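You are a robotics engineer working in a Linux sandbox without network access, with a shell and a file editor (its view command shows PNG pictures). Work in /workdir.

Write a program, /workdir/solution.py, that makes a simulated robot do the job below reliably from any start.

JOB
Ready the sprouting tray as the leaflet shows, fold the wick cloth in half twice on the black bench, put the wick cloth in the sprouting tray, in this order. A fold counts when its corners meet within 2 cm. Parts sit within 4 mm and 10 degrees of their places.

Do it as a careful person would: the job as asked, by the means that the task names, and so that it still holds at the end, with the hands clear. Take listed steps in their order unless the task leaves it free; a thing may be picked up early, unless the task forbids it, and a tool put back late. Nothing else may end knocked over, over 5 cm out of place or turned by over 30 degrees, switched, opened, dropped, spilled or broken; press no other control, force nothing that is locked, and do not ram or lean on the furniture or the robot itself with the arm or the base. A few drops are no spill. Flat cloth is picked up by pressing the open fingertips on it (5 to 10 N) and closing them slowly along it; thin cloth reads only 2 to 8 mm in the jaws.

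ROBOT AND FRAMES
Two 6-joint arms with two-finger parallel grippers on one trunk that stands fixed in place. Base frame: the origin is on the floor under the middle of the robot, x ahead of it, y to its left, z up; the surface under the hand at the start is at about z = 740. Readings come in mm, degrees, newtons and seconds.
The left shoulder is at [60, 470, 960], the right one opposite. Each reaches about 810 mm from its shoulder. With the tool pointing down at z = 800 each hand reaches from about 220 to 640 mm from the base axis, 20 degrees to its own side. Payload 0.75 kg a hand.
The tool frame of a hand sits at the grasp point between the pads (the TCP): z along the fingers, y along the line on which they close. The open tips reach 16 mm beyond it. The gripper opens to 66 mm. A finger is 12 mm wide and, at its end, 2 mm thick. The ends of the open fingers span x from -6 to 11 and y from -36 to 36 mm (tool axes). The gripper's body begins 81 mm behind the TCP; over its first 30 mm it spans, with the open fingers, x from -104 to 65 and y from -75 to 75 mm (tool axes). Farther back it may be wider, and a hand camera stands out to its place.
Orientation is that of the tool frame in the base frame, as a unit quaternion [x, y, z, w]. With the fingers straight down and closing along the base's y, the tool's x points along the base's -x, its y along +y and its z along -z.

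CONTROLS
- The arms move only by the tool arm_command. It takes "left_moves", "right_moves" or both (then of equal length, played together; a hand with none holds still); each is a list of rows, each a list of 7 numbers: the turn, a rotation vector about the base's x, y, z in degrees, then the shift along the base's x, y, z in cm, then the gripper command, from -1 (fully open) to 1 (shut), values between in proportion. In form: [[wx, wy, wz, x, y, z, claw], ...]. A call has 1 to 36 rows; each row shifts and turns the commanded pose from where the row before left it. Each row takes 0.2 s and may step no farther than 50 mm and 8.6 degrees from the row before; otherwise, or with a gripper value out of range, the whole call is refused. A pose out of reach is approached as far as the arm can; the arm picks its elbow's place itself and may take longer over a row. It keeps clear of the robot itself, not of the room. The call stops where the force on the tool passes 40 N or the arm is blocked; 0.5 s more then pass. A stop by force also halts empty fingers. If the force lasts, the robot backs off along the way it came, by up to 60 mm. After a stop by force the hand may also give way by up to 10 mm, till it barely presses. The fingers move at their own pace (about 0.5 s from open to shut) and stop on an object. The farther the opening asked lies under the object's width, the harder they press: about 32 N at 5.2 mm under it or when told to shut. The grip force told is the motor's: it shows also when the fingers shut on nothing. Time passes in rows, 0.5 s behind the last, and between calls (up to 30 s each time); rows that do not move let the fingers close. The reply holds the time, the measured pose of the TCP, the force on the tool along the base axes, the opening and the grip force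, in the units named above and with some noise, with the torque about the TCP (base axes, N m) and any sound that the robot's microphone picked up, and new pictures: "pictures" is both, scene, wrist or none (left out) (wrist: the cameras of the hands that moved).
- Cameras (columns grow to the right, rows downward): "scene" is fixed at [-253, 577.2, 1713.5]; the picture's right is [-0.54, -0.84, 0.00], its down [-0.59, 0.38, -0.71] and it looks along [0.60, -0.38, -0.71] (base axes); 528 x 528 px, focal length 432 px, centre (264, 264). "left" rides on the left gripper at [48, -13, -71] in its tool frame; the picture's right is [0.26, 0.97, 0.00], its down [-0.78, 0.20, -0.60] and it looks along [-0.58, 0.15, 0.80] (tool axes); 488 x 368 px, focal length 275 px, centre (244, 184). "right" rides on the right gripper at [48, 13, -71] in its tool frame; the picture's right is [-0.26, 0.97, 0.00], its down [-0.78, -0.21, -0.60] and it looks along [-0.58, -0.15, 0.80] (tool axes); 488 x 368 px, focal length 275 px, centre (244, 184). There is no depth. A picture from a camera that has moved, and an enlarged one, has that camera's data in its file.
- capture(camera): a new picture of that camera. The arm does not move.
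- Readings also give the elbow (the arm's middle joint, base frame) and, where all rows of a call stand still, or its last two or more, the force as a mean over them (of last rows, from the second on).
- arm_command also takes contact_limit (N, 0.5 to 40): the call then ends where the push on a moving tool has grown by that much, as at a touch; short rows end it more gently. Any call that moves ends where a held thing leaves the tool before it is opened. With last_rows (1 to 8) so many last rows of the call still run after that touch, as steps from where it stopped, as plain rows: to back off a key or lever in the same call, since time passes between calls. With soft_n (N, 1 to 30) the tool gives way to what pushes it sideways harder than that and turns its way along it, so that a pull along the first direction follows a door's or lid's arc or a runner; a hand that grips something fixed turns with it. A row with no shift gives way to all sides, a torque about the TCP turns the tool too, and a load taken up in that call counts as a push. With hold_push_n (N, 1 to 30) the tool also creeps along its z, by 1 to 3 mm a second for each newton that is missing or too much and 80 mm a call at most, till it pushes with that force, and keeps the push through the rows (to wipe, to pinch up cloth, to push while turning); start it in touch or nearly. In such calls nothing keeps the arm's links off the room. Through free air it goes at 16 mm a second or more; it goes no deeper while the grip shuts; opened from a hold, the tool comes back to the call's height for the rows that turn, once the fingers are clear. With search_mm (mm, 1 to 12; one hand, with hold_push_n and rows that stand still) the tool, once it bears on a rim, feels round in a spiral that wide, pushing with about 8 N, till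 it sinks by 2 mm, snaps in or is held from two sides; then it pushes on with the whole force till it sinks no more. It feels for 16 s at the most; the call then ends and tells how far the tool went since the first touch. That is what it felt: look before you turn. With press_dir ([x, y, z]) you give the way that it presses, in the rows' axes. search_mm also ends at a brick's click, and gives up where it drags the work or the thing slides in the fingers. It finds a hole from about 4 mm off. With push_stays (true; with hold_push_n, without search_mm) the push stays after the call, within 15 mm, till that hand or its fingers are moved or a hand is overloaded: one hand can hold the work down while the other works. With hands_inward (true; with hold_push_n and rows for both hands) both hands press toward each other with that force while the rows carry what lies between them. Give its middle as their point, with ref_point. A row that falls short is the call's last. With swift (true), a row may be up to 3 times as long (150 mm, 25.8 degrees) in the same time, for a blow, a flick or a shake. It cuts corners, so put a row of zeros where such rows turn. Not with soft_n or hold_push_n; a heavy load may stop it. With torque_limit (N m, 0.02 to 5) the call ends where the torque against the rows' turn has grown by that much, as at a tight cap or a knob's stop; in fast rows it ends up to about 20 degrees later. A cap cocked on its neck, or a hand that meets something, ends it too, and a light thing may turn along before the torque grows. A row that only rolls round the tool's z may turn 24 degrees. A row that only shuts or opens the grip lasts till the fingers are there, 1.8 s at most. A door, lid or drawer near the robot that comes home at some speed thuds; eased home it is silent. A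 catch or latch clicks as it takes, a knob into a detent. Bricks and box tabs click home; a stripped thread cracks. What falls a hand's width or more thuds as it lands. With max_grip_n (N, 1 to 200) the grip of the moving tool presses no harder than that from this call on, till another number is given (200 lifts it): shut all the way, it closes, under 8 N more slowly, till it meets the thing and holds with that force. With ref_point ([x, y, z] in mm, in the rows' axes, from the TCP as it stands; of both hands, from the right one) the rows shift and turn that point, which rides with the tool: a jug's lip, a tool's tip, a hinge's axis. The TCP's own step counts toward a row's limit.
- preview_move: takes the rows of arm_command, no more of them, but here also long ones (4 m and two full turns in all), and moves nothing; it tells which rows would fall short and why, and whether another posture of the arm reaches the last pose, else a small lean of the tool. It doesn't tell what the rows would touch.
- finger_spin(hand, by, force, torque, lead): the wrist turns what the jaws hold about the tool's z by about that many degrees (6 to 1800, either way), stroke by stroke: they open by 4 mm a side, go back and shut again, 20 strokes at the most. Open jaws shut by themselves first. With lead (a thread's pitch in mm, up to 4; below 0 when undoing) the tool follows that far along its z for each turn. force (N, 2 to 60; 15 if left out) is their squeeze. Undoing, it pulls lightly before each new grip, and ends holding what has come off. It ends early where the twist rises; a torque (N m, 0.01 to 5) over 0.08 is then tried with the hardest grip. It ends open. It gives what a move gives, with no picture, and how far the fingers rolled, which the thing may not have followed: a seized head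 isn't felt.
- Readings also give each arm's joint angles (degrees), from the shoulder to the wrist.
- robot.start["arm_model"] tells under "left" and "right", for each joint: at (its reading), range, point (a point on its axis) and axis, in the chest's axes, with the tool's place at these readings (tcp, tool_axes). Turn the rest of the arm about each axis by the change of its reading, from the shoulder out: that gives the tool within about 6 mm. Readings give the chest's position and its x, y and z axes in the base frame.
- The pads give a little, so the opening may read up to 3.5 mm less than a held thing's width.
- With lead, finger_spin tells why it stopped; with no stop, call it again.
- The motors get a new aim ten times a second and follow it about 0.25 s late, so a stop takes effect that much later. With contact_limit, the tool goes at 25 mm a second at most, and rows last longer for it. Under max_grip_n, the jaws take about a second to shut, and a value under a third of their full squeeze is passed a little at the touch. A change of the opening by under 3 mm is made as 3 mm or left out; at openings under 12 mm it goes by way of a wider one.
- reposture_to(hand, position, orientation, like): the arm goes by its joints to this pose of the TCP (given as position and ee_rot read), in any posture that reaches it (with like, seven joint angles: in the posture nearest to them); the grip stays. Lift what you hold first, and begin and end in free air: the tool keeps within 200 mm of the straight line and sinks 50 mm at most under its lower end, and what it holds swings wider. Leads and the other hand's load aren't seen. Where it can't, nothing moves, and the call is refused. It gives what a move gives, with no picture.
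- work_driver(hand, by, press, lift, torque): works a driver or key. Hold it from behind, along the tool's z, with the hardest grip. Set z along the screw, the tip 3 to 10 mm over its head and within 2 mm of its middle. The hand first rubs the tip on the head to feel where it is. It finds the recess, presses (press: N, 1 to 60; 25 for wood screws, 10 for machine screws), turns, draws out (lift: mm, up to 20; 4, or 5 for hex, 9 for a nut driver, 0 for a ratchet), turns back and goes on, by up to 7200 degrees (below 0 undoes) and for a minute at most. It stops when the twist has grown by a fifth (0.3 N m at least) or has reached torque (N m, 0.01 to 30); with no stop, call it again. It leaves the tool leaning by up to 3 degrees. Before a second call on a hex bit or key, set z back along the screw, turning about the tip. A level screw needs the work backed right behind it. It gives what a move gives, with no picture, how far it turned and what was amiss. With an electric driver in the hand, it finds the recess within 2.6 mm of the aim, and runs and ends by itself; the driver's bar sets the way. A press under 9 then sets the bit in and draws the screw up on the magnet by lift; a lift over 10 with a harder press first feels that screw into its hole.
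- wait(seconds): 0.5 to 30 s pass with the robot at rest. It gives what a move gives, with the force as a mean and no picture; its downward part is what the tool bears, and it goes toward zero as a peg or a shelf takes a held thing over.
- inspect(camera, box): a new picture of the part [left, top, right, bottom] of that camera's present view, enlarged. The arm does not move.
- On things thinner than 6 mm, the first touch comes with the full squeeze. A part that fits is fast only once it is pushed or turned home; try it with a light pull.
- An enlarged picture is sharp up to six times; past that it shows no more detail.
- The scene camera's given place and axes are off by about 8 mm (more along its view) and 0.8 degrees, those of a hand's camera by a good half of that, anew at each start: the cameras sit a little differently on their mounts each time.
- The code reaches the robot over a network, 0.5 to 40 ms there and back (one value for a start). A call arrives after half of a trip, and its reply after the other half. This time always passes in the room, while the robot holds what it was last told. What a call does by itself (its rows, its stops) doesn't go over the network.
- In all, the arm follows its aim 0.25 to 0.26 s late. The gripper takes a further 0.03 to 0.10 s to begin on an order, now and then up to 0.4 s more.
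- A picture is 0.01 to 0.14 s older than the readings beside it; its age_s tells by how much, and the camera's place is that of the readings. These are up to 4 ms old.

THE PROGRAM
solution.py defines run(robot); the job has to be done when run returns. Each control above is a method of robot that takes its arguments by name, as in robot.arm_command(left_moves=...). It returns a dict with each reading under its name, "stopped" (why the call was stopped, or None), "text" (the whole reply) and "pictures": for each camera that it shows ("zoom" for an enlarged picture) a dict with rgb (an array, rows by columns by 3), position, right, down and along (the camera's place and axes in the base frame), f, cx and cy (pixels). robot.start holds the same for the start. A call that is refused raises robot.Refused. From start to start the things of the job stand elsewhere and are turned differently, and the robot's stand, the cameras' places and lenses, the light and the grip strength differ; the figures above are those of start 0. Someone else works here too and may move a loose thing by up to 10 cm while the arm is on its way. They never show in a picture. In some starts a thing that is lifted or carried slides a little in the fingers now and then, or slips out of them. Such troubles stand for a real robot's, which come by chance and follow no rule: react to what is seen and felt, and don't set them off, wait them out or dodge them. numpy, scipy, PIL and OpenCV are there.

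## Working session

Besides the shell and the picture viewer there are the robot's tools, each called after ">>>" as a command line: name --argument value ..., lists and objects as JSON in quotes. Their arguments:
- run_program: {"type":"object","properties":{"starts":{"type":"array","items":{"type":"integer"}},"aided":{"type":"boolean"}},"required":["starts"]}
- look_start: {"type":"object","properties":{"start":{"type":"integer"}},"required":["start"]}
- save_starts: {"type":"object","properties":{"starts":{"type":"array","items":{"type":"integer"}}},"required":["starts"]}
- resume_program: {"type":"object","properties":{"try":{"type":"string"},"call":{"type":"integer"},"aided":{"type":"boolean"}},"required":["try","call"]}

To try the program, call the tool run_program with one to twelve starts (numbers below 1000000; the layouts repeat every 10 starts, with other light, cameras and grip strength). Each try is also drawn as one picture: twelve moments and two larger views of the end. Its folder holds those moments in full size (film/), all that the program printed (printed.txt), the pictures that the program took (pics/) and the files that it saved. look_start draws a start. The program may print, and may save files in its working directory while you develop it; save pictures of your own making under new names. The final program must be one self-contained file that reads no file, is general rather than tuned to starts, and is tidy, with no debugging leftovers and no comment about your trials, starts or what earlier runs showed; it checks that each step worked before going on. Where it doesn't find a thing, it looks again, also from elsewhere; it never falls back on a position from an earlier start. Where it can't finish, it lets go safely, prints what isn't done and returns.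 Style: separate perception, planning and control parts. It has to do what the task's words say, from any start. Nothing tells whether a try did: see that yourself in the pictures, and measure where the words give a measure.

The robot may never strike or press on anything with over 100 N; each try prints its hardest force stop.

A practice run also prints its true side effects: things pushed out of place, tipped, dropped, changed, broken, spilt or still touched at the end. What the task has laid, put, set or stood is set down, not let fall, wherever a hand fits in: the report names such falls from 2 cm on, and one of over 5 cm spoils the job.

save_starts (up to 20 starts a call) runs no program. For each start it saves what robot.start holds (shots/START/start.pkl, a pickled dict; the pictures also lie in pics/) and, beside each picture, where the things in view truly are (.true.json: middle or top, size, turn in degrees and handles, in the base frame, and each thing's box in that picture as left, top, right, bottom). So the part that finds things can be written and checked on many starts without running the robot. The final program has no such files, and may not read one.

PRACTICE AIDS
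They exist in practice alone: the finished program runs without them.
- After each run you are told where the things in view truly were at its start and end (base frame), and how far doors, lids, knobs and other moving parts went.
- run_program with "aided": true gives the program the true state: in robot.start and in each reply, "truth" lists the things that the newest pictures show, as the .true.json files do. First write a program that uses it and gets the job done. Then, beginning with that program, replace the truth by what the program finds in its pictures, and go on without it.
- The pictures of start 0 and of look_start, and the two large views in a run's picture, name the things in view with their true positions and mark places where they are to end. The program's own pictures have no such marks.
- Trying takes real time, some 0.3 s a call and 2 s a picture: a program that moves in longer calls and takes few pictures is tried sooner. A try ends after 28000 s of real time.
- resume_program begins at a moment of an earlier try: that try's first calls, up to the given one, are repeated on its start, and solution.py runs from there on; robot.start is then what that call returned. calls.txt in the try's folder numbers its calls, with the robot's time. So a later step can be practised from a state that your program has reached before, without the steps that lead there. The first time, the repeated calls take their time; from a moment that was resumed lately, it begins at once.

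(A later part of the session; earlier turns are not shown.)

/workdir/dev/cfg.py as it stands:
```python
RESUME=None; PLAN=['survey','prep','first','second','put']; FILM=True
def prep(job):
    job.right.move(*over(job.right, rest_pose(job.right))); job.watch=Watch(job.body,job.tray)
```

View /workdir/view/a.png

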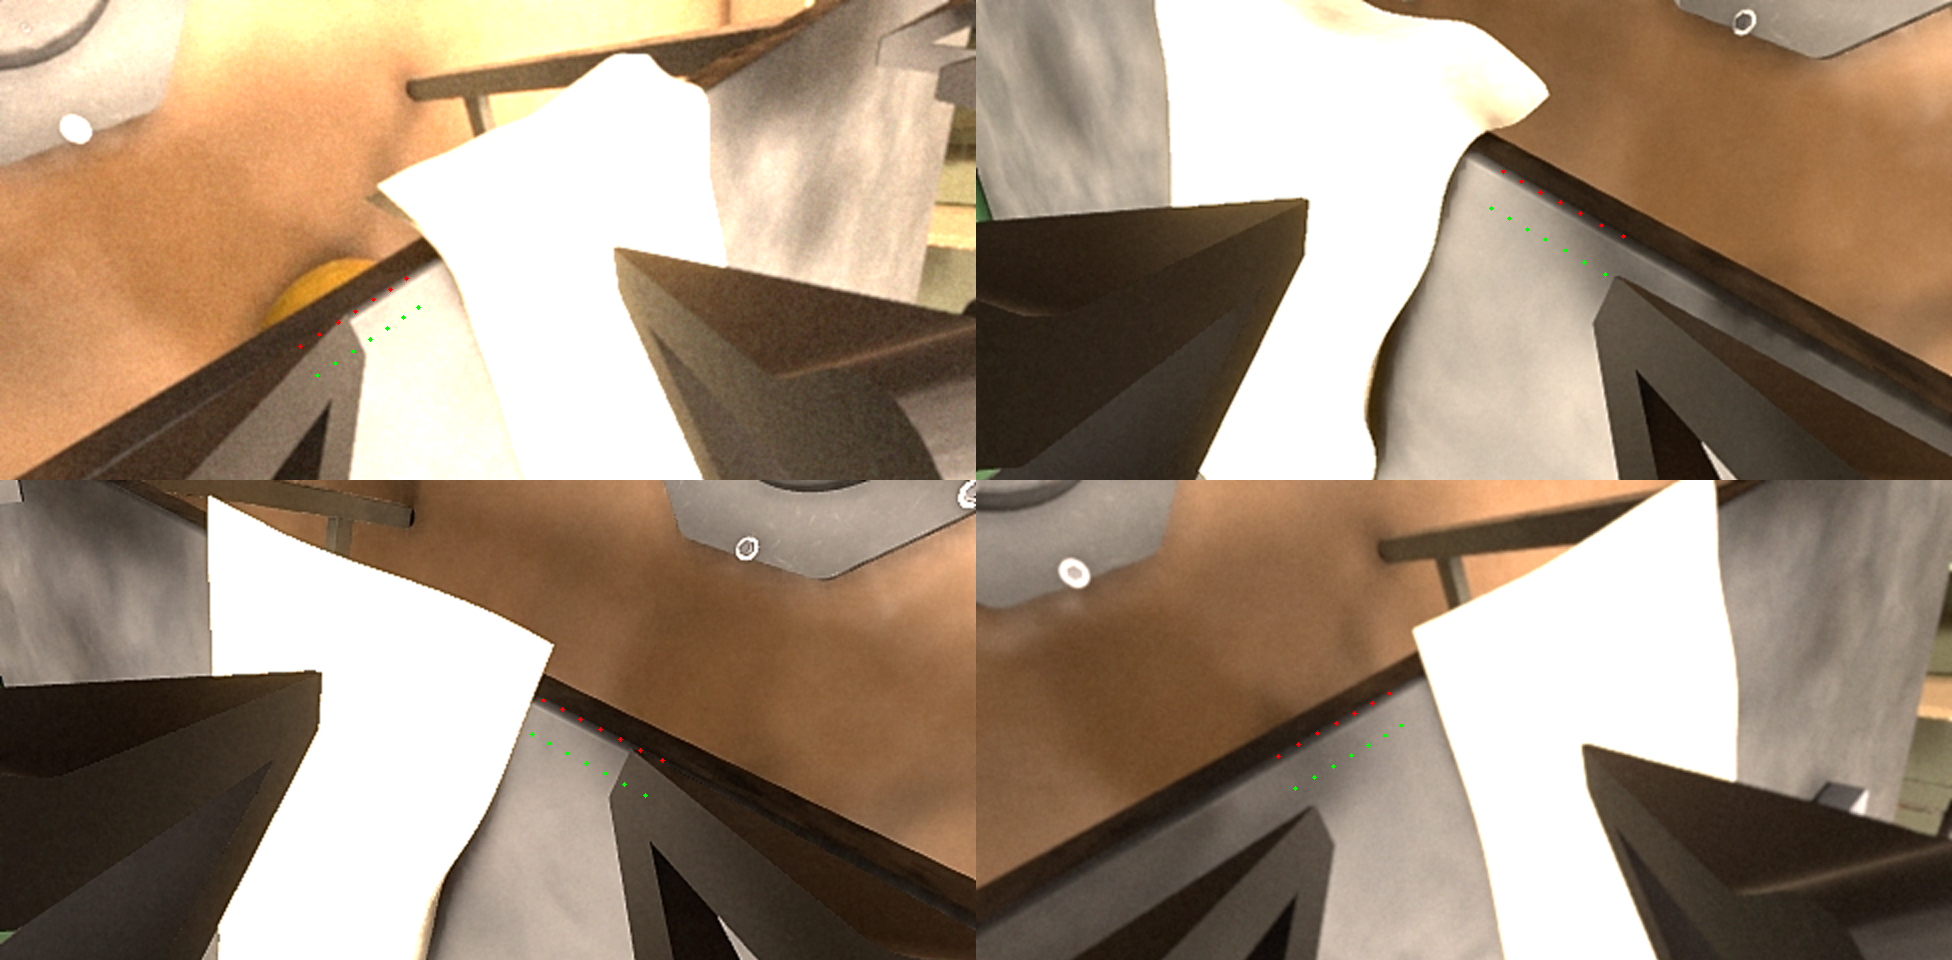

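```bash
cd /workdir && wc -l src/*.py dev/cfg.py dev/debug.py && cat src/00_geometry.py src/10_model.py
```

```text
   109 src/00_geometry.py
   131 src/10_model.py
   328 src/20_vision.py
   201 src/30_things.py
   126 src/40_cloth.py
   230 src/50_control.py
    85 src/60_plan.py
   313 src/70_parts.py
   443 src/80_cloth.py
    87 src/90_run.py
     3 dev/cfg.py
    84 dev/debug.py
  2140 total
"""Ready the sprouting tray, fold the wick cloth twice and lay it in the tray.

Lengths are in mm, angles in degrees, poses are 4x4 matrices in the base frame.
The file has five parts: geometry, the robot's model, perception, control, and
the planning and steps of the job.
"""
from contextlib import suppress
from dataclasses import dataclass, field

import cv2
import numpy as np
from scipy.ndimage import gaussian_filter1d
from scipy.optimize import least_squares
from scipy.spatial.transform import Rotation
from scipy.stats import theilslopes


class Trouble(Exception):
    """A step could not be done."""


# ============================================================================
# Geometry
# ============================================================================

BENCH_Z = 740.0
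UP = np.array([0.0, 0.0, 1.0])


def unit(v):
    v = np.asarray(v, float)
    return v / np.maximum(np.linalg.norm(v, axis=-1, keepdims=True), 1e-12)


def wrap(angle):
    return (angle + 180.0) % 360.0 - 180.0


def heading(azimuth):
    return np.array([np.cos(np.radians(azimuth)), np.sin(np.radians(azimuth)), 0.0])


def azimuth_of(v):
    return float(np.degrees(np.arctan2(v[1], v[0])))


def angle_between(a, b):
    return float(np.degrees(np.arccos(np.clip(unit(a) @ unit(b), -1.0, 1.0))))


def rotation(vector):
    """Rotation matrix of a rotation vector given in degrees."""
    return cv2.Rodrigues(np.radians(np.asarray(vector, float)))[0]


def rotation_vector(matrix):
    return Rotation.from_matrix(matrix).as_rotvec(degrees=True)


def frame(axes=None, origin=(0.0, 0.0, 0.0)):
    pose = np.eye(4)
    if axes is not None:
        pose[:3, :3] = axes
    pose[:3, 3] = origin
    return pose


def level_frame(origin, yaw):
    return frame(rotation([0, 0, yaw]), origin)


def inverse(pose):
    return frame(pose[:3, :3].T, -pose[:3, :3].T @ pose[:3, 3])


def carry(pose, points):
    """Points given in a frame, expressed in that frame's parent."""
    return np.asarray(points, float) @ pose[:3, :3].T + pose[:3, 3]


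def shifted(pose, shift):
    return frame(pose[:3, :3], pose[:3, 3] + shift)


def nudged(pose, step):
    """The pose shifted by step[:3] and turned about its origin by step[3:]."""
    return frame(rotation(step[3:]) @ pose[:3, :3], pose[:3, 3] + step[:3])


def turned(pose, vector, pivot):
    turn = rotation(vector)
    return frame(turn, pivot - turn @ pivot) @ pose


def difference(pose, base):
    """The step that nudges base into pose."""
    return np.r_[pose[:3, 3] - base[:3, 3], rotation_vector(pose[:3, :3] @ base[:3, :3].T)]


def yaw_of(pose):
    return azimuth_of(pose[:3, 0])


def tool_pose(point, azimuth, tilt):
    """Fingers down, leaning by tilt toward the azimuth, and closing across it."""
    axes = rotation([0, 0, azimuth]) @ rotation([0, -tilt, 0]) @ np.diag([-1.0, 1.0, -1.0])
    return frame(axes, point)


# ============================================================================
# The robot's model: kinematics and the errors of its readings
# ============================================================================

FULL_OPENING = 66.0
FINGERTIP = np.array([3.0, 0.0, 15.5])      # middle of the fingers' end, tool frame
PAD = np.array([2.0, 0.0, 5.0])             # where the pads bear on a part


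class ArmModel:
    """Tells where a hand and its camera truly are, given what the motors read."""

    JOINTS = [0, 1, 3, 4, 5, 6]
    OFFSET_SPREAD = np.array([0.7, 2.0, 2.0, 2.5, 3.0, 2.5])
    BEND_SPREAD = np.array([1.0, 1.0])
    MOUNT_TURN_SPREAD = 0.3

    def __init__(self, start, side):
        data = start["arm_model"][side]
        chest = np.array(start["chest position"], float)
        self.home = np.array(data["at"], float)[self.JOINTS]
        self.limits = np.array(data["range"], float)[self.JOINTS]
        self.points = np.array(data["point"], float)[self.JOINTS] + chest
        self.axes = unit(np.array(data["axis"], float)[self.JOINTS])
        axes = Rotation.from_matrix(np.array(data["tool_axes"]).T).as_matrix()
        self.tool = frame(axes, data["tcp"] + chest)
        self.shoulder = self.points[1]
        self.hand_length = np.linalg.norm(self.tool[:3, 3] - self.points[4])
        upper = self.points[2] - self.shoulder
        self.upper_length = np.linalg.norm(upper)
        self.fore_length = np.linalg.norm(self.points[4] - self.points[2])
        self.least_rise = np.radians(90.0 - angle_between(upper, UP) - (self.limits[1, 1] - self.home[1]))
        self.errors = np.zeros(8)
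        self.mount = np.eye(4)

    def forward(self, joints, with_jacobian=False):
        pose, axes, points = np.eye(4), [], []
        for axis, point, angle in zip(self.axes, self.points, joints - self.home):
            axes.append(pose[:3, :3] @ axis)
            points.append(carry(pose, point))
            turn = rotation(axis * angle)
            pose = pose @ frame(turn, point - turn @ point)
        pose = pose @ self.tool
        if not with_jacobian:
            return pose
        linear = np.radians(np.cross(axes, pose[:3, 3] - points))
        return pose, np.vstack([linear.T, np.transpose(axes)])

    def solve(self, pose, joints):
        """The joint angles for a pose, in the posture nearest to the given one."""
        weights = np.array([1.0, 1.0, 1.0, 3.0, 3.0, 3.0])
        joints = np.array(joints, float)
        for _ in range(60):
            now, jacobian = self.forward(joints, True)
            miss = difference(pose, now) * weights
            if np.abs(miss).max() < 0.01:
                break
            jacobian = jacobian * weights[:, None]
            step = np.linalg.solve(jacobian.T @ jacobian + 0.01 * np.eye(6), jacobian.T @ miss)
            joints += step * min(1.0, 12.0 / np.abs(step).max())
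        return joints

    def refined(self, joints, pose):
        """Joint angles that agree best with their own rounded readings and with the tool's."""
        now, jacobian = self.forward(joints, True)
        weights = np.array([0.5, 0.5, 0.5, 0.7, 0.7, 0.7])
        jacobian = jacobian * weights[:, None]
        return joints + np.linalg.solve(jacobian.T @ jacobian + np.eye(6), jacobian.T @ (difference(pose, now) * weights))

    def joint_errors(self, joints, errors):
        """Fixed offsets, and the bend of shoulder and elbow under their weight."""
        upper = np.sin(np.radians(joints[1] + 11.0))
        fore = np.sin(np.radians(joints[1] + joints[2]))
        bend = np.zeros(6)
        bend[1] = errors[6] * (0.6 * upper + 0.4 * fore)
        bend[2] = errors[7] * fore
        return errors[:6] + bend

    def true_pose(self, joints, errors=None):
        errors = self.errors if errors is None else errors
        return self.forward(joints + self.joint_errors(joints, errors))

    def reading_for(self, pose, joints):
        """The joint readings at which the tool truly has this pose."""
        true = self.solve(pose, joints + self.joint_errors(joints, self.errors))
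        for _ in range(2):
            joints = true - self.joint_errors(joints, self.errors)
        return joints

    def winding(self, joints):
        """Roughly the tool's azimuth, counted on past half a turn."""
        return self.axes[0, 2] * (joints[0] - joints[5] - joints[3] * np.cos(np.radians(joints[4])))

    def spare_reach(self, pose):
        """How much farther the arm could stretch with the tool in this pose."""
        wrist = pose[:3, 3] - self.hand_length * pose[:3, 2] - self.shoulder
        out = np.hypot(*wrist[:2])
        rise = max(np.arctan2(wrist[2], out), self.least_rise)
        return self.fore_length - np.hypot(out - self.upper_length * np.cos(rise),
                                           wrist[2] - self.upper_length * np.sin(rise))

    def calibrate(self, sightings):
        """Fit the errors to sightings of one thing that stands still on the bench.

        Returns the thing's pose and the worst remaining misfit, in standard deviations, or None if it is too bad.
        """
        play = np.diag(np.array([0.8, 0.8, 0.8, 0.2, 0.2, 0.2]) ** 2)
        whiten = [np.linalg.cholesky(np.linalg.inv(s.covariance + play)).T for s in sightings]
        seen = [inverse(s.picture.camera) @ s.pose for s in sightings]
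        last = sightings[-1].pose
        spread = np.r_[self.OFFSET_SPREAD, self.BEND_SPREAD, [self.MOUNT_TURN_SPREAD] * 3]

        def turned_mount(x):
            return frame(rotation(x[8:11]), FINGERTIP) @ frame(None, -FINGERTIP) @ self.mount

        def thing(x):
            return level_frame([last[0, 3] + x[11], last[1, 3] + x[12], BENCH_Z], yaw_of(last) + x[13])

        def misfit(x):
            mount, place = turned_mount(x), thing(x)
            parts = [w @ difference(self.true_pose(s.picture.joints, x[:8]) @ mount @ relative, place)
                     for s, relative, w in zip(sightings, seen, whiten)]
            return np.concatenate(parts + [x[:11] / spread])

        best = least_squares(misfit, np.r_[self.errors, np.zeros(6)], loss="soft_l1", f_scale=2.0)
        if len(sightings) < 4 or np.abs(best.fun).max() > 7.0:
            return last, None
        self.errors, self.mount = best.x[:8], turned_mount(best.x)
        return thing(best.x), float(np.abs(best.fun).max())
```

```bash
cd /workdir && cat src/80_cloth.py
```

```text
# ============================================================================
# The job: folding the cloth and laying it in the tray
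# ============================================================================

PINCH_OPENING = 46.0
PINCH_PUSH = 8.0
FOLD_PUSH = 15.0        # on four layers, which then do not slide on each other
SLIDE_PUSH = 8.0
CREASE_PULL = 10.0      # how much farther apart the hands are sent than they pinched, to keep the crease taut
HOLDS_CLOTH = 0.5       # the least opening of jaws with cloth in them
OVERHANG = 26.0         # of the cloth over the bench's edge, where the fingers can take it by its faces
FLAP_LEAN = 40.0


def check_cloth_held(hands):
    if any(hand.opening < HOLDS_CLOTH for hand in hands):
        raise Dropped("the wick cloth slipped out of the fingers")


def move_cloth(body, routes, taut=True):
    """Move the hands that hold the cloth, and make sure that they got there with it."""
    stopped = body.move(routes, STEADY, pressing=taut)
    note("moved", *(difference(hand.pose, poses[-1]) for hand, poses in routes.items()))
    check_cloth_held(routes)
    if stopped:
        raise Trouble(f"a hand with the wick cloth was stopped ({stopped})")


def find_bench_edge(hand):
    """The x of the bench's edge next to the robot."""
    for x, y in ((310, 240), (260, 300), (380, 200)):
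        hand.move(*over(hand, aimed([x, hand.sign * y, 900.0], -90.0 * hand.sign, 0.0)))
        edge = sight_bench_edge(hand.look(), [x - 25.0, hand.sign * (y - 20.0)], 45.0, 60.0)
        if edge is not None:
            return edge
    raise Trouble("the bench's edge was not found")


def find_open_cloth(body, cloth):
    """Each hand looks at the cloth from over its own side of it. Returns the cloth and the hands' pictures."""
    hands = list(body.hands.values())
    elsewhere = [[-90, 0, 0], [90, 90, 0], [0, -180, 0]]
    for hand in hands:
        hand.aperture = PINCH_OPENING
    for _ in range(6):
        lookouts = {hand: cloth.pose @ aimed([0.0, hand.sign * (OPEN[1] / 2 + 25), 190.0], -90.0 * hand.sign, 0.0)
                    for hand in hands}
        body.move({hand: over(hand, within_reach(hand, pose)) for hand, pose in lookouts.items()})
        pictures = {hand: hand.look() for hand in hands}
        found, share = sight_cloth(list(pictures.values()), cloth, 130.0, 45.0)
        note("cloth", found.middle, yaw_of(found.pose), share)
        if share > 0.75:
            near = np.abs(difference(found.pose, cloth.pose) / [25, 25, 25, 10, 10, 10]).max() < 1.0
            cloth = Cloth(level_frame(found.middle, (yaw_of(found.pose) + 45.0) % 90.0 - 45.0), OPEN)
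            if near:
                return cloth, pictures
        elif elsewhere:
            cloth = Cloth(shifted(cloth.pose, elsewhere.pop(0)), OPEN)
        else:
            break
    raise Trouble("the wick cloth was not found lying flat")


def corner_place(picture, corner, span):
    """Where a corner is by this picture, else where it is believed to be."""
    place = sight_corner(picture, corner, span)
    note("  corner", corner[:3, 3], place)
    return corner[:3, 3] if place is None else place


def side_grip(hand, cloth, picture):
    """The pose in which a hand pinches the middle of the edge on its own side.

    The crease is skewed a little, so that the layer which the second fold puts inside will not stand out.
    """
    near, far = (corner_place(picture, cloth.corner(along, hand.sign), 16.0) for along in (-1, 1))
    inward = heading(azimuth_of(far - near) - 90.0 * hand.sign)
    hem = sight_hem(picture, (near + far) / 2 + (2.0 * hand.sign - 1.0) * unit(far - near), inward, 14.0)
    note("  hem", hem)
    return eased(hand, aimed(hem + 10.0 * inward + UP, azimuth_of(inward), 0.0), -inward, 20.0)


def hover(body, cloth, grips):
    """Bring the hands over their grips. Returns their pictures from there, or None if the cloth has been moved."""
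    body.move({hand: [shifted(pose, UP * 40)] for hand, pose in grips.items()})
    pictures = [hand.look() for hand in grips]
    note("in place", outline_share(pictures, cloth))
    return pictures if outline_share(pictures, cloth) > 0.5 else None


def pinch_up(body, grips, push):
    """Pinch the flat cloth with each hand in its pose. Returns whether they all have it."""
    body.move({hand: [shifted(pose, UP * 12)] for hand, pose in grips.items()}, SLOW)
    for hand, pose in grips.items():
        hand.settle(shifted(pose, UP * 10), level=1.5, height=4.0)
    body.move({hand: [pose] for hand, pose in grips.items()}, SLOW)
    note("down", *(difference(hand.pose, pose)[:3] for hand, pose in grips.items()))
    body.pinch(list(grips), push)
    note("pinched", *((difference(hand.pose, pose)[:3], hand.opening) for hand, pose in grips.items()))
    if any(hand.opening < HOLDS_CLOTH for hand in grips):
        let_go(body, list(grips))
        return False
    return True


def let_go(body, hands, rise=70.0):
    body.set_openings({hand: 24.0 for hand in hands})
    body.move({hand: [within_reach(hand, shifted(hand.pose, UP * rise))] for hand in hands}, 2 * SLOW)


def find_folded_cloth(body, cloth):
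    """The right hand looks for the folded cloth from over where it should be, then from elsewhere."""
    left, right = body.hands.values()
    left.aperture = right.aperture = FULL_OPENING
    height = 90.0 + 0.55 * cloth.size[0]
    for span, azimuth, back, up in ((45, 10, 70, height), (130, 45, 130, 290), (130, 90, 150, 260), (130, 0, 60, 290)):
        lookout = within_reach(right, aimed(cloth.middle - back * heading(azimuth) + up * UP, azimuth, 0.0))
        body.move({left: over(left, rest_pose(left)), right: over(right, lookout, 860.0)})
        found, share = sight_cloth([right.look()], cloth, span, 12.0 + span / 4)
        note("folded", found.middle, yaw_of(found.pose), share)
        if share > 0.65:
            return found
    raise Trouble("the wick cloth was not found lying neatly folded")


def crease_pose(hand, crease, length, roll):
    """The hand at its end of the crease, whose frame lies at the left end, with the fingers rolled toward the hems."""
    end = aimed([0.0, 0.0 if hand.sign > 0 else -length, 0.0], -90.0 * hand.sign, 0.0)
    return eased(hand, crease @ leaned(end, [0.0, -roll, 0.0]), [0, hand.sign, 0], 20.0)


def press_on_cloth(hand, pose):
    """Set the open fingertips on the cloth from above, and lean on it till the hand's load is taken away."""
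    hand.move(pose, speed=SLOW)
    hand.load = -SLIDE_PUSH
    hand.body.follow({hand: [hand.pose] * 2}, pressing=True)
    note("pressed", difference(hand.pose, pose), hand.force)


def swing_halved(body, pivot, length):
    """The left hand keeps its pinch while the right one presses on the other end and draws it to the bench's edge."""
    left, right = body.hands.values()
    touch = aimed([62.0, 42.0 - length, 3.0], 90.0, 0.0)
    creases = [level_frame(pivot + [16 * (done ** 2 - 1), 9 * (done - 1), 0], -20 - 70 * done)
               for done in np.linspace(0, 1, 7)]
    right.set_opening(24.0)
    right.move(backed(right.pose, 30.0), shifted(creases[0] @ touch, UP * 35), speed=FAST, opening=PINCH_OPENING)
    press_on_cloth(right, creases[0] @ touch)
    body.move({left: [crease_pose(left, shifted(crease, UP * (20 - 1.5 * index)), length, 36 - 4 * index)
                      for index, crease in enumerate(creases[1:])],
               right: [within_reach(right, crease @ touch) for crease in creases[1:]]}, STEADY, pressing=True)
    note("swung", left.tip, right.tip, carry(creases[-1] @ touch, FINGERTIP), right.force)
    note("film", (500, -20, 770))
    right.load = 0.0
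    left.set_opening(24.0)
    body.move({left: [backed(left.pose, 50.0)], right: [backed(right.pose, 50.0)]}, 2 * SLOW)


def fold_first(body, cloth, corner):
    """Lift the cloth by the middles of two edges, so that its halves hang together, and lay it down doubled.

    The fingers roll as it is laid, or the lower half would come out short. It is then swung round on the bench till
    the crease is on the left and two of its corners are at the given place. Returns the halved cloth.
    """
    left, right = hands = list(body.hands.values())
    for _ in range(4):
        cloth, pictures = find_open_cloth(body, cloth)
        grips = {hand: side_grip(hand, cloth, picture) for hand, picture in pictures.items()}
        if hover(body, cloth, grips) and pinch_up(body, grips, PINCH_PUSH):
            break
    else:
        raise Trouble("the wick cloth could not be pinched up")
    length, yaw = np.linalg.norm(left.tip - right.tip) + CREASE_PULL, azimuth_of(left.tip - right.tip) - 90.0
    pivot = np.array([corner[0] + length - 11.0, corner[1] + 138.0, CLOTH_Z])

    def holding(hand, offset, turn, roll):
        return crease_pose(hand, level_frame(pivot + offset, turn), length, roll)

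    lifting = [(left.tip - pivot + UP * 60, yaw, 0), ([56, -45, 160], -10, 30), ([126, -58, 155], -20, 62)]
    laying = [([112, -53, 128], -20, 62), ([68, -38, 85], -20, 62), ([24, -22, 45], -20, 55), ([-16, -9, 22], -20, 40)]
    for path in (lifting, laying):
        move_cloth(body, {hand: [holding(hand, *stage) for stage in path] for hand in hands})
        note("film", (500, -20, 770))
    swing_halved(body, pivot, length)
    halved = Cloth(level_frame(pivot + [6.0 - length / 2, -63.0, 0.0], 0.0), HALVED)
    for hand in hands:
        hand.aperture = FULL_OPENING
    body.move({hand: [holding(hand, [10, -63, 150], -90, 0)] for hand in hands})
    found, share = sight_cloth([hand.look() for hand in hands], halved, 50.0, 15.0)
    note("halved", found.middle, yaw_of(found.pose), share)
    return found if share > 0.75 else find_folded_cloth(body, halved)


def slide_cloth(hand, corner, goal):
    """Press the open fingertips on the folded cloth, and slide its near right corner from one frame to another."""
    touch = level_frame([0, 0, 0], -45.0) @ aimed([56.0, 52.0, 3.0], 0.0, 0.0)
    start, end = (eased(hand, pose @ touch, (pose @ touch)[:3, 0], 25.0) for pose in (corner, goal))
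    hand.aperture = PINCH_OPENING
    hand.move(*over(hand, shifted(start, UP * 35), 820.0))
    press_on_cloth(hand, start)
    end = shifted(end, goal[:3, :3] @ corner[:3, :3].T @ (hand.tip - carry(start, FINGERTIP)) * [1, 1, 0])
    hand.move(end, speed=12.0, pressing=True)
    note("slid", difference(hand.pose, end), hand.force)
    lag = (carry(end, FINGERTIP) - hand.tip) * [1, 1, 0]
    if abs(lag[0]) > 2.0:
        hand.move(shifted(end, lag), speed=SLOW, pressing=True)
        note("slid", difference(hand.pose, end), hand.force)
    hand.body.follow({hand: [hand.pose] * 2}, pressing=True)
    hand.load = 0.0
    hand.shift(UP * 30, SLOW)


def flap_pose(hand, point, spin, lean=FLAP_LEAN, tilt=0.0):
    """The hand reaches in from its side of the cloth, rolled about its own axis by the spin."""
    return eased(hand, leaned(aimed(point, hand.sign * spin, tilt), [-hand.sign * lean, 0, 0]), [-1, 0, 0], 5.0)


def measure_overhang(body, cloth, bench_edge):
    """Each hand looks at its near corner from close by. Returns where each corner is and how far it overhangs."""
    corners = {hand: cloth.corner(-1, hand.sign) for hand in body.hands.values()}
    routes = {}
    for hand, corner in corners.items():
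        hand.aperture = 52.0
        routes[hand] = over(hand, flap_pose(hand, corner[:3, 3] + [16.0, hand.sign * 30.0, 48.0], 0.0), 850.0)
        routes[hand][1] = shifted(routes[hand][1], [0, hand.sign * 110.0, 0])
    body.move(routes)
    places, overhangs = {}, {}
    for hand, corner in corners.items():
        picture = hand.look()
        place = sight_corner(picture, corner, 24.0)
        if place is not None:
            edge = sight_bench_edge(picture, [bench_edge, place[1] + hand.sign * 25.0], 12.0, 36.0) or bench_edge
            side = sight_hem(picture, np.array([edge + 18.0, place[1], CLOTH_Z]), heading(-90.0 * hand.sign), 16.0)
            places[hand], overhangs[hand] = np.r_[place[0], side[1:]], edge - place[0]
            note("  overhang", hand.side, place, edge, side, overhangs[hand])
    return places, overhangs


def edge_grip(hand, place, overhang):
    """The pose from which a hand closes on an overhanging corner.

    The lower finger goes as deep as the corner droops, and as near to the bench's edge as its taper lets it.
    The right hand's corner is one of loose layers; the left hand's is on a crease.
    """
    bite, depth = (22.0, 15.0) if hand.sign > 0 else (26.0, 15.5)
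    depth += 0.8 * np.clip(overhang - OVERHANG, -6.0, 6.0)
    point = [place[0] + overhang - 1.17 * depth + 6.0, place[1] - hand.sign * bite, BENCH_Z + 19.0 - depth]
    for lean, tilt in ((42.0, 3.0), (42.0, 0.0), (42.0, -3.0), (42.0, -6.0), (36.0, -8.0)):
        pose = flap_pose(hand, point, 0.0, lean, tilt)
        if hand.can_follow(shifted(pose, [-11.0, hand.sign * 30.0, -3.0])):
            break
    note("  lean", lean, tilt)
    return pose


def take_overhang(body, places, overhangs):
    """Each hand takes its overhanging corner by the faces. Returns whether they all have it."""
    grips = {hand: edge_grip(hand, place, overhangs[hand]) for hand, place in places.items()}

    def go(speed, *offsets, **options):
        body.move({hand: [shifted(pose, [-back, hand.sign * out, up]) for back, out, up in offsets]
                   for hand, pose in grips.items()}, speed, **options)

    go(1.5 * SLOW, (9, 30, 32), (9, 30, 2))
    go(SLOW, (7, 2, 0), (0, 0, 0), pressing=True)
    note("at", *(difference(hand.pose, pose)[:3] for hand, pose in grips.items()), look=grips)
    touching = {hand: hand.pose for hand in grips}
    body.move({hand: [shifted(pose, [0, hand.sign * 10.0, 0])] for hand, pose in touching.items()}, 4.0, opening=16.0)
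    note("half", *(difference(hand.pose, pose)[:3] for hand, pose in grips.items()), look=grips)
    body.move({hand: [shifted(pose, [5, hand.sign, 3])] for hand, pose in touching.items()}, 4.0)
    note("in", *(difference(hand.pose, pose)[:3] for hand, pose in grips.items()), look=grips)
    body.set_openings({hand: SHUT for hand in grips})
    note("closed", *((hand.tip, hand.opening) for hand, pose in grips.items()), look=grips)
    if all(hand.opening > 2 * HOLDS_CLOTH for hand in grips):
        return True
    body.set_openings({hand: 40.0 for hand in grips})
    go(1.5 * SLOW, (9, 34, 2), (9, 34, 60))
    return False


def take_at_edge(body, cloth, bench_edge, side):
    """Slide the halved cloth till its near end overhangs the bench's edge, and take it there by its corners.

    side is the y to which its right side is brought if it has to go far. Returns the cloth and the corners' places.
    """
    left, right = body.hands.values()
    for _ in range(6):
        corner = cloth.corner(-1, -1)
        if abs(bench_edge - corner[0, 3] - OVERHANG) < 22.0 and abs(yaw_of(cloth.pose)) < 10.0:
            places, overhangs = measure_overhang(body, cloth, bench_edge)
            if len(places) < 2:
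                cloth = find_folded_cloth(body, cloth)
                continue
            if 20.0 < overhangs[right] < 34.0 and 17.0 < overhangs[left] < 42.0:
                if take_overhang(body, places, overhangs):
                    return cloth, places
                continue
            corner = level_frame(places[right], azimuth_of(places[left] - places[right]) - 45.0)
            goal = level_frame(places[right] + [overhangs[right] - OVERHANG + 2.0, 0, 0], 45.0)
        else:
            goal = level_frame([bench_edge - OVERHANG - 1.0, side, CLOTH_Z], 45.0)
        left.move(*over(left, rest_pose(left)))
        slide_cloth(right, corner, goal)
        cloth = Cloth(goal @ inverse(cloth.corner(-1, -1)) @ cloth.pose, cloth.size)
    raise Trouble("the wick cloth could not be taken at the bench's edge")


def turn_flap(body, cloth, corners):
    """Carry the held end of the halved cloth over onto its other end and let it go. Returns that end's corners."""
    left, right = hands = list(body.hands.values())
    along, across = cloth.pose[:3, :2].T
    starts = {hand: hand.tip for hand in hands}
    far = {hand: corners[hand] + along * (HALVED[0] - 4.0) for hand in hands}
    beyond, aside = {left: 6.0, right: -1.0}, {left: -11.0, right: -4.0}

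    def swung(hand, angle):
        forward = (far[hand] + corners[hand] - 2 * starts[hand]) @ along + beyond[hand]
        travel = forward * along + (far[right] - corners[right]) @ across * across
        travel[2] = BENCH_Z + 20.0 - starts[hand][2]
        slack = min(angle / 30.0, 1.0) * aside[hand] * across
        point = starts[hand] + slack + travel * (1 - np.cos(np.radians(angle))) / 2
        spin = np.interp(angle, (0, 90, 130, 160, 180), (0, 85, 138, 150, 153))
        lean = np.interp(angle, (0, 60, 95, 130, 180), (FLAP_LEAN, 62, 62, FLAP_LEAN, 46))
        return flap_pose(hand, point + UP * 110 * np.sin(np.radians(angle)), spin, lean)

    for angles, span in (((2, *range(15, 130, 15), 130), 25.0), ((145, 162), 12.0)):
        move_cloth(body, {hand: [swung(hand, angle) for angle in angles] for hand in hands}, taut=False)
        drift = np.zeros(3)
        for hand in (right, left):
            corner = level_frame(far[hand] + drift, yaw_of(cloth.corner(1, hand.sign)))
            seen = corner_place(hand.look(), corner, span)
            far[hand], drift = seen, seen - far[hand]
    move_cloth(body, {hand: [swung(hand, 171), swung(hand, 180)] for hand in hands}, taut=False)
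    note("landed", *((hand.tip, carry(swung(hand, 180), FINGERTIP)) for hand in hands), look=hands)
    body.set_openings({hand: 14.0 for hand in hands})
    note("opened", *(hand.tip for hand in hands), look=hands)
    body.move({hand: [shifted(backed(hand.pose, 32.0), [0, hand.sign * 6.0, 0])] for hand in hands}, SLOW, opening=40.0)
    note("backed", *(hand.tip for hand in hands), look=hands)
    body.move({hand: [shifted(hand.pose, [-15, hand.sign * 20, 60]), shifted(hand.pose, [-70, hand.sign * 90, 110])]
               for hand in hands})
    return far


def fold_second(body, cloth, bench_edge, side):
    """Take the halved cloth's near end at the bench's edge and turn it over. Returns the quartered cloth."""
    cloth, corners = take_at_edge(body, cloth, bench_edge, side)
    middle = np.mean(list(turn_flap(body, cloth, corners).values()), 0) - cloth.pose[:3, 0] * QUARTERED[0] / 2
    return Cloth(level_frame(middle, yaw_of(cloth.pose)), QUARTERED)


def basin_of(tray):
    return tray.pose @ level_frame([-131.5, 0.0, 4.0], 0.0)


def fold_grip(hand, cloth, fold):
    """The pose in which a hand pinches the quartered cloth's fold: one fingertip beside it, the other on the layers."""
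    azimuth = yaw_of(cloth.pose) - 90.0
    toward = heading(azimuth + 180.0 * (abs(wrap(azimuth - bearing(hand, fold))) < 90.0))
    return eased(hand, aimed(fold + 2.0 * UP, azimuth, 0.0), toward, 20.0)


def pinch_fold(hand, cloth, bite):
    """Pinch the quartered cloth at the middle of its fold, that deep. Returns whether the hand has it."""
    along = cloth.pose[:3, 0]
    fold = carry(cloth.pose, [-QUARTERED[0] / 2, 12.0, 0.0])
    hand.aperture = PINCH_OPENING
    pictures = hover(hand.body, cloth, {hand: fold_grip(hand, cloth, fold)})
    if pictures is None:
        return False
    fold = sight_hem(pictures[0], fold, along, 16.0) + (bite - PINCH_OPENING / 2) * along
    note("  fold", fold)
    return pinch_up(hand.body, {hand: fold_grip(hand, cloth, fold)}, FOLD_PUSH)


def draw_into_basin(hand, basin, tray_moved):
    """Draw the cloth by its fold over the left rim into the basin, but not into a tray that has been moved."""
    start, gate = carry(inverse(basin), hand.tip), np.array([-12.0, 165.0])

    def drawing(x, y, height):
        return eased(hand, basin @ aimed([x, y, height], 0.0, 0.0), [-1, -0.5, 0])

    if start[1] > 230.0:
        move_cloth(hand.body, {hand: [shifted(hand.pose, [0, -6, 8]), drawing(*(0.55 * start[:2] + 0.45 * gate), 24),
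                                      drawing(*gate, 58)]}, taut=False)
        note("gate", hand.tip, look=[hand])
    if tray_moved():
        hand.shift([0.0, 30.0, CLOTH_Z + 6.0 - hand.tip[2]])
        return
    route = [drawing(gate[0], y, height) for y, height in ((130, 60), (80, 58), (20, 32), (-25, 12)) if y < start[1] - 10]
    move_cloth(hand.body, {hand: [shifted(hand.pose, UP * 5), *route, drawing(gate[0], -60.0, 7.0)]}, taut=False)


def put_in_tray(body, cloth, tray, watch):
    """Pinch the quartered cloth by its fold, lay it in the tray's basin and see that it lies there."""
    hand = body.hands["right"]
    for attempt in range(6):
        cloth = find_folded_cloth(body, cloth)
        if watch.tray_moved():
            watch.find_tray(hand)
            continue
        miss = carry(inverse(basin_of(tray)), cloth.middle)[:2]
        note("laid", miss, yaw_of(cloth.pose) - yaw_of(basin_of(tray)))
        if np.abs(miss).max() < 40.0:
            return
        if pinch_fold(hand, cloth, 23.0 + 1.5 * attempt):
            note("held", hand.tip, look=[hand])
            with suppress(Dropped):
                draw_into_basin(hand, basin_of(tray), watch.tray_moved)
            trailing = unit(hand.pose[:3, 1] * [1, 1, 0])
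            cloth = Cloth(level_frame(np.r_[hand.tip[:2], CLOTH_Z] + 55.0 * trailing, azimuth_of(trailing)), QUARTERED)
            hand.set_opening(40.0, 3)
            hand.shift(UP * 70.0, 2 * SLOW)
    raise Trouble("the wick cloth does not lie within the tray")


class Watch:
    """Keeps the fixed camera on the tray while the hands are busy elsewhere."""

    def __init__(self, body, tray):
        self.body, self.tray = body, tray
        self.seen = np.uint8(0)
        self.alarm = False
        self.reset()

    def reset(self):
        self.tray_moved()
        self.alarm = False

    def tray_moved(self):
        """Whether the tray's green has shown up, since the last reset, where it had not been."""
        picture = Picture(self.body.call("capture", camera="scene")["pictures"]["scene"])
        green = colour_mask(picture, "green").astype(np.uint8)
        note("new green", covered_area(picture, green > self.seen, basin_of(self.tray)[:3, 3], 210.0))
        self.alarm |= covered_area(picture, green > self.seen, basin_of(self.tray)[:3, 3], 210.0) > 2000.0
        self.seen = self.seen | cv2.dilate(green, np.ones((5, 5)))
        return self.alarm

    def find_tray(self, hand):
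        search(hand, self.tray)
        hand.move(*over(hand, rest_pose(hand)))
        self.reset()
```

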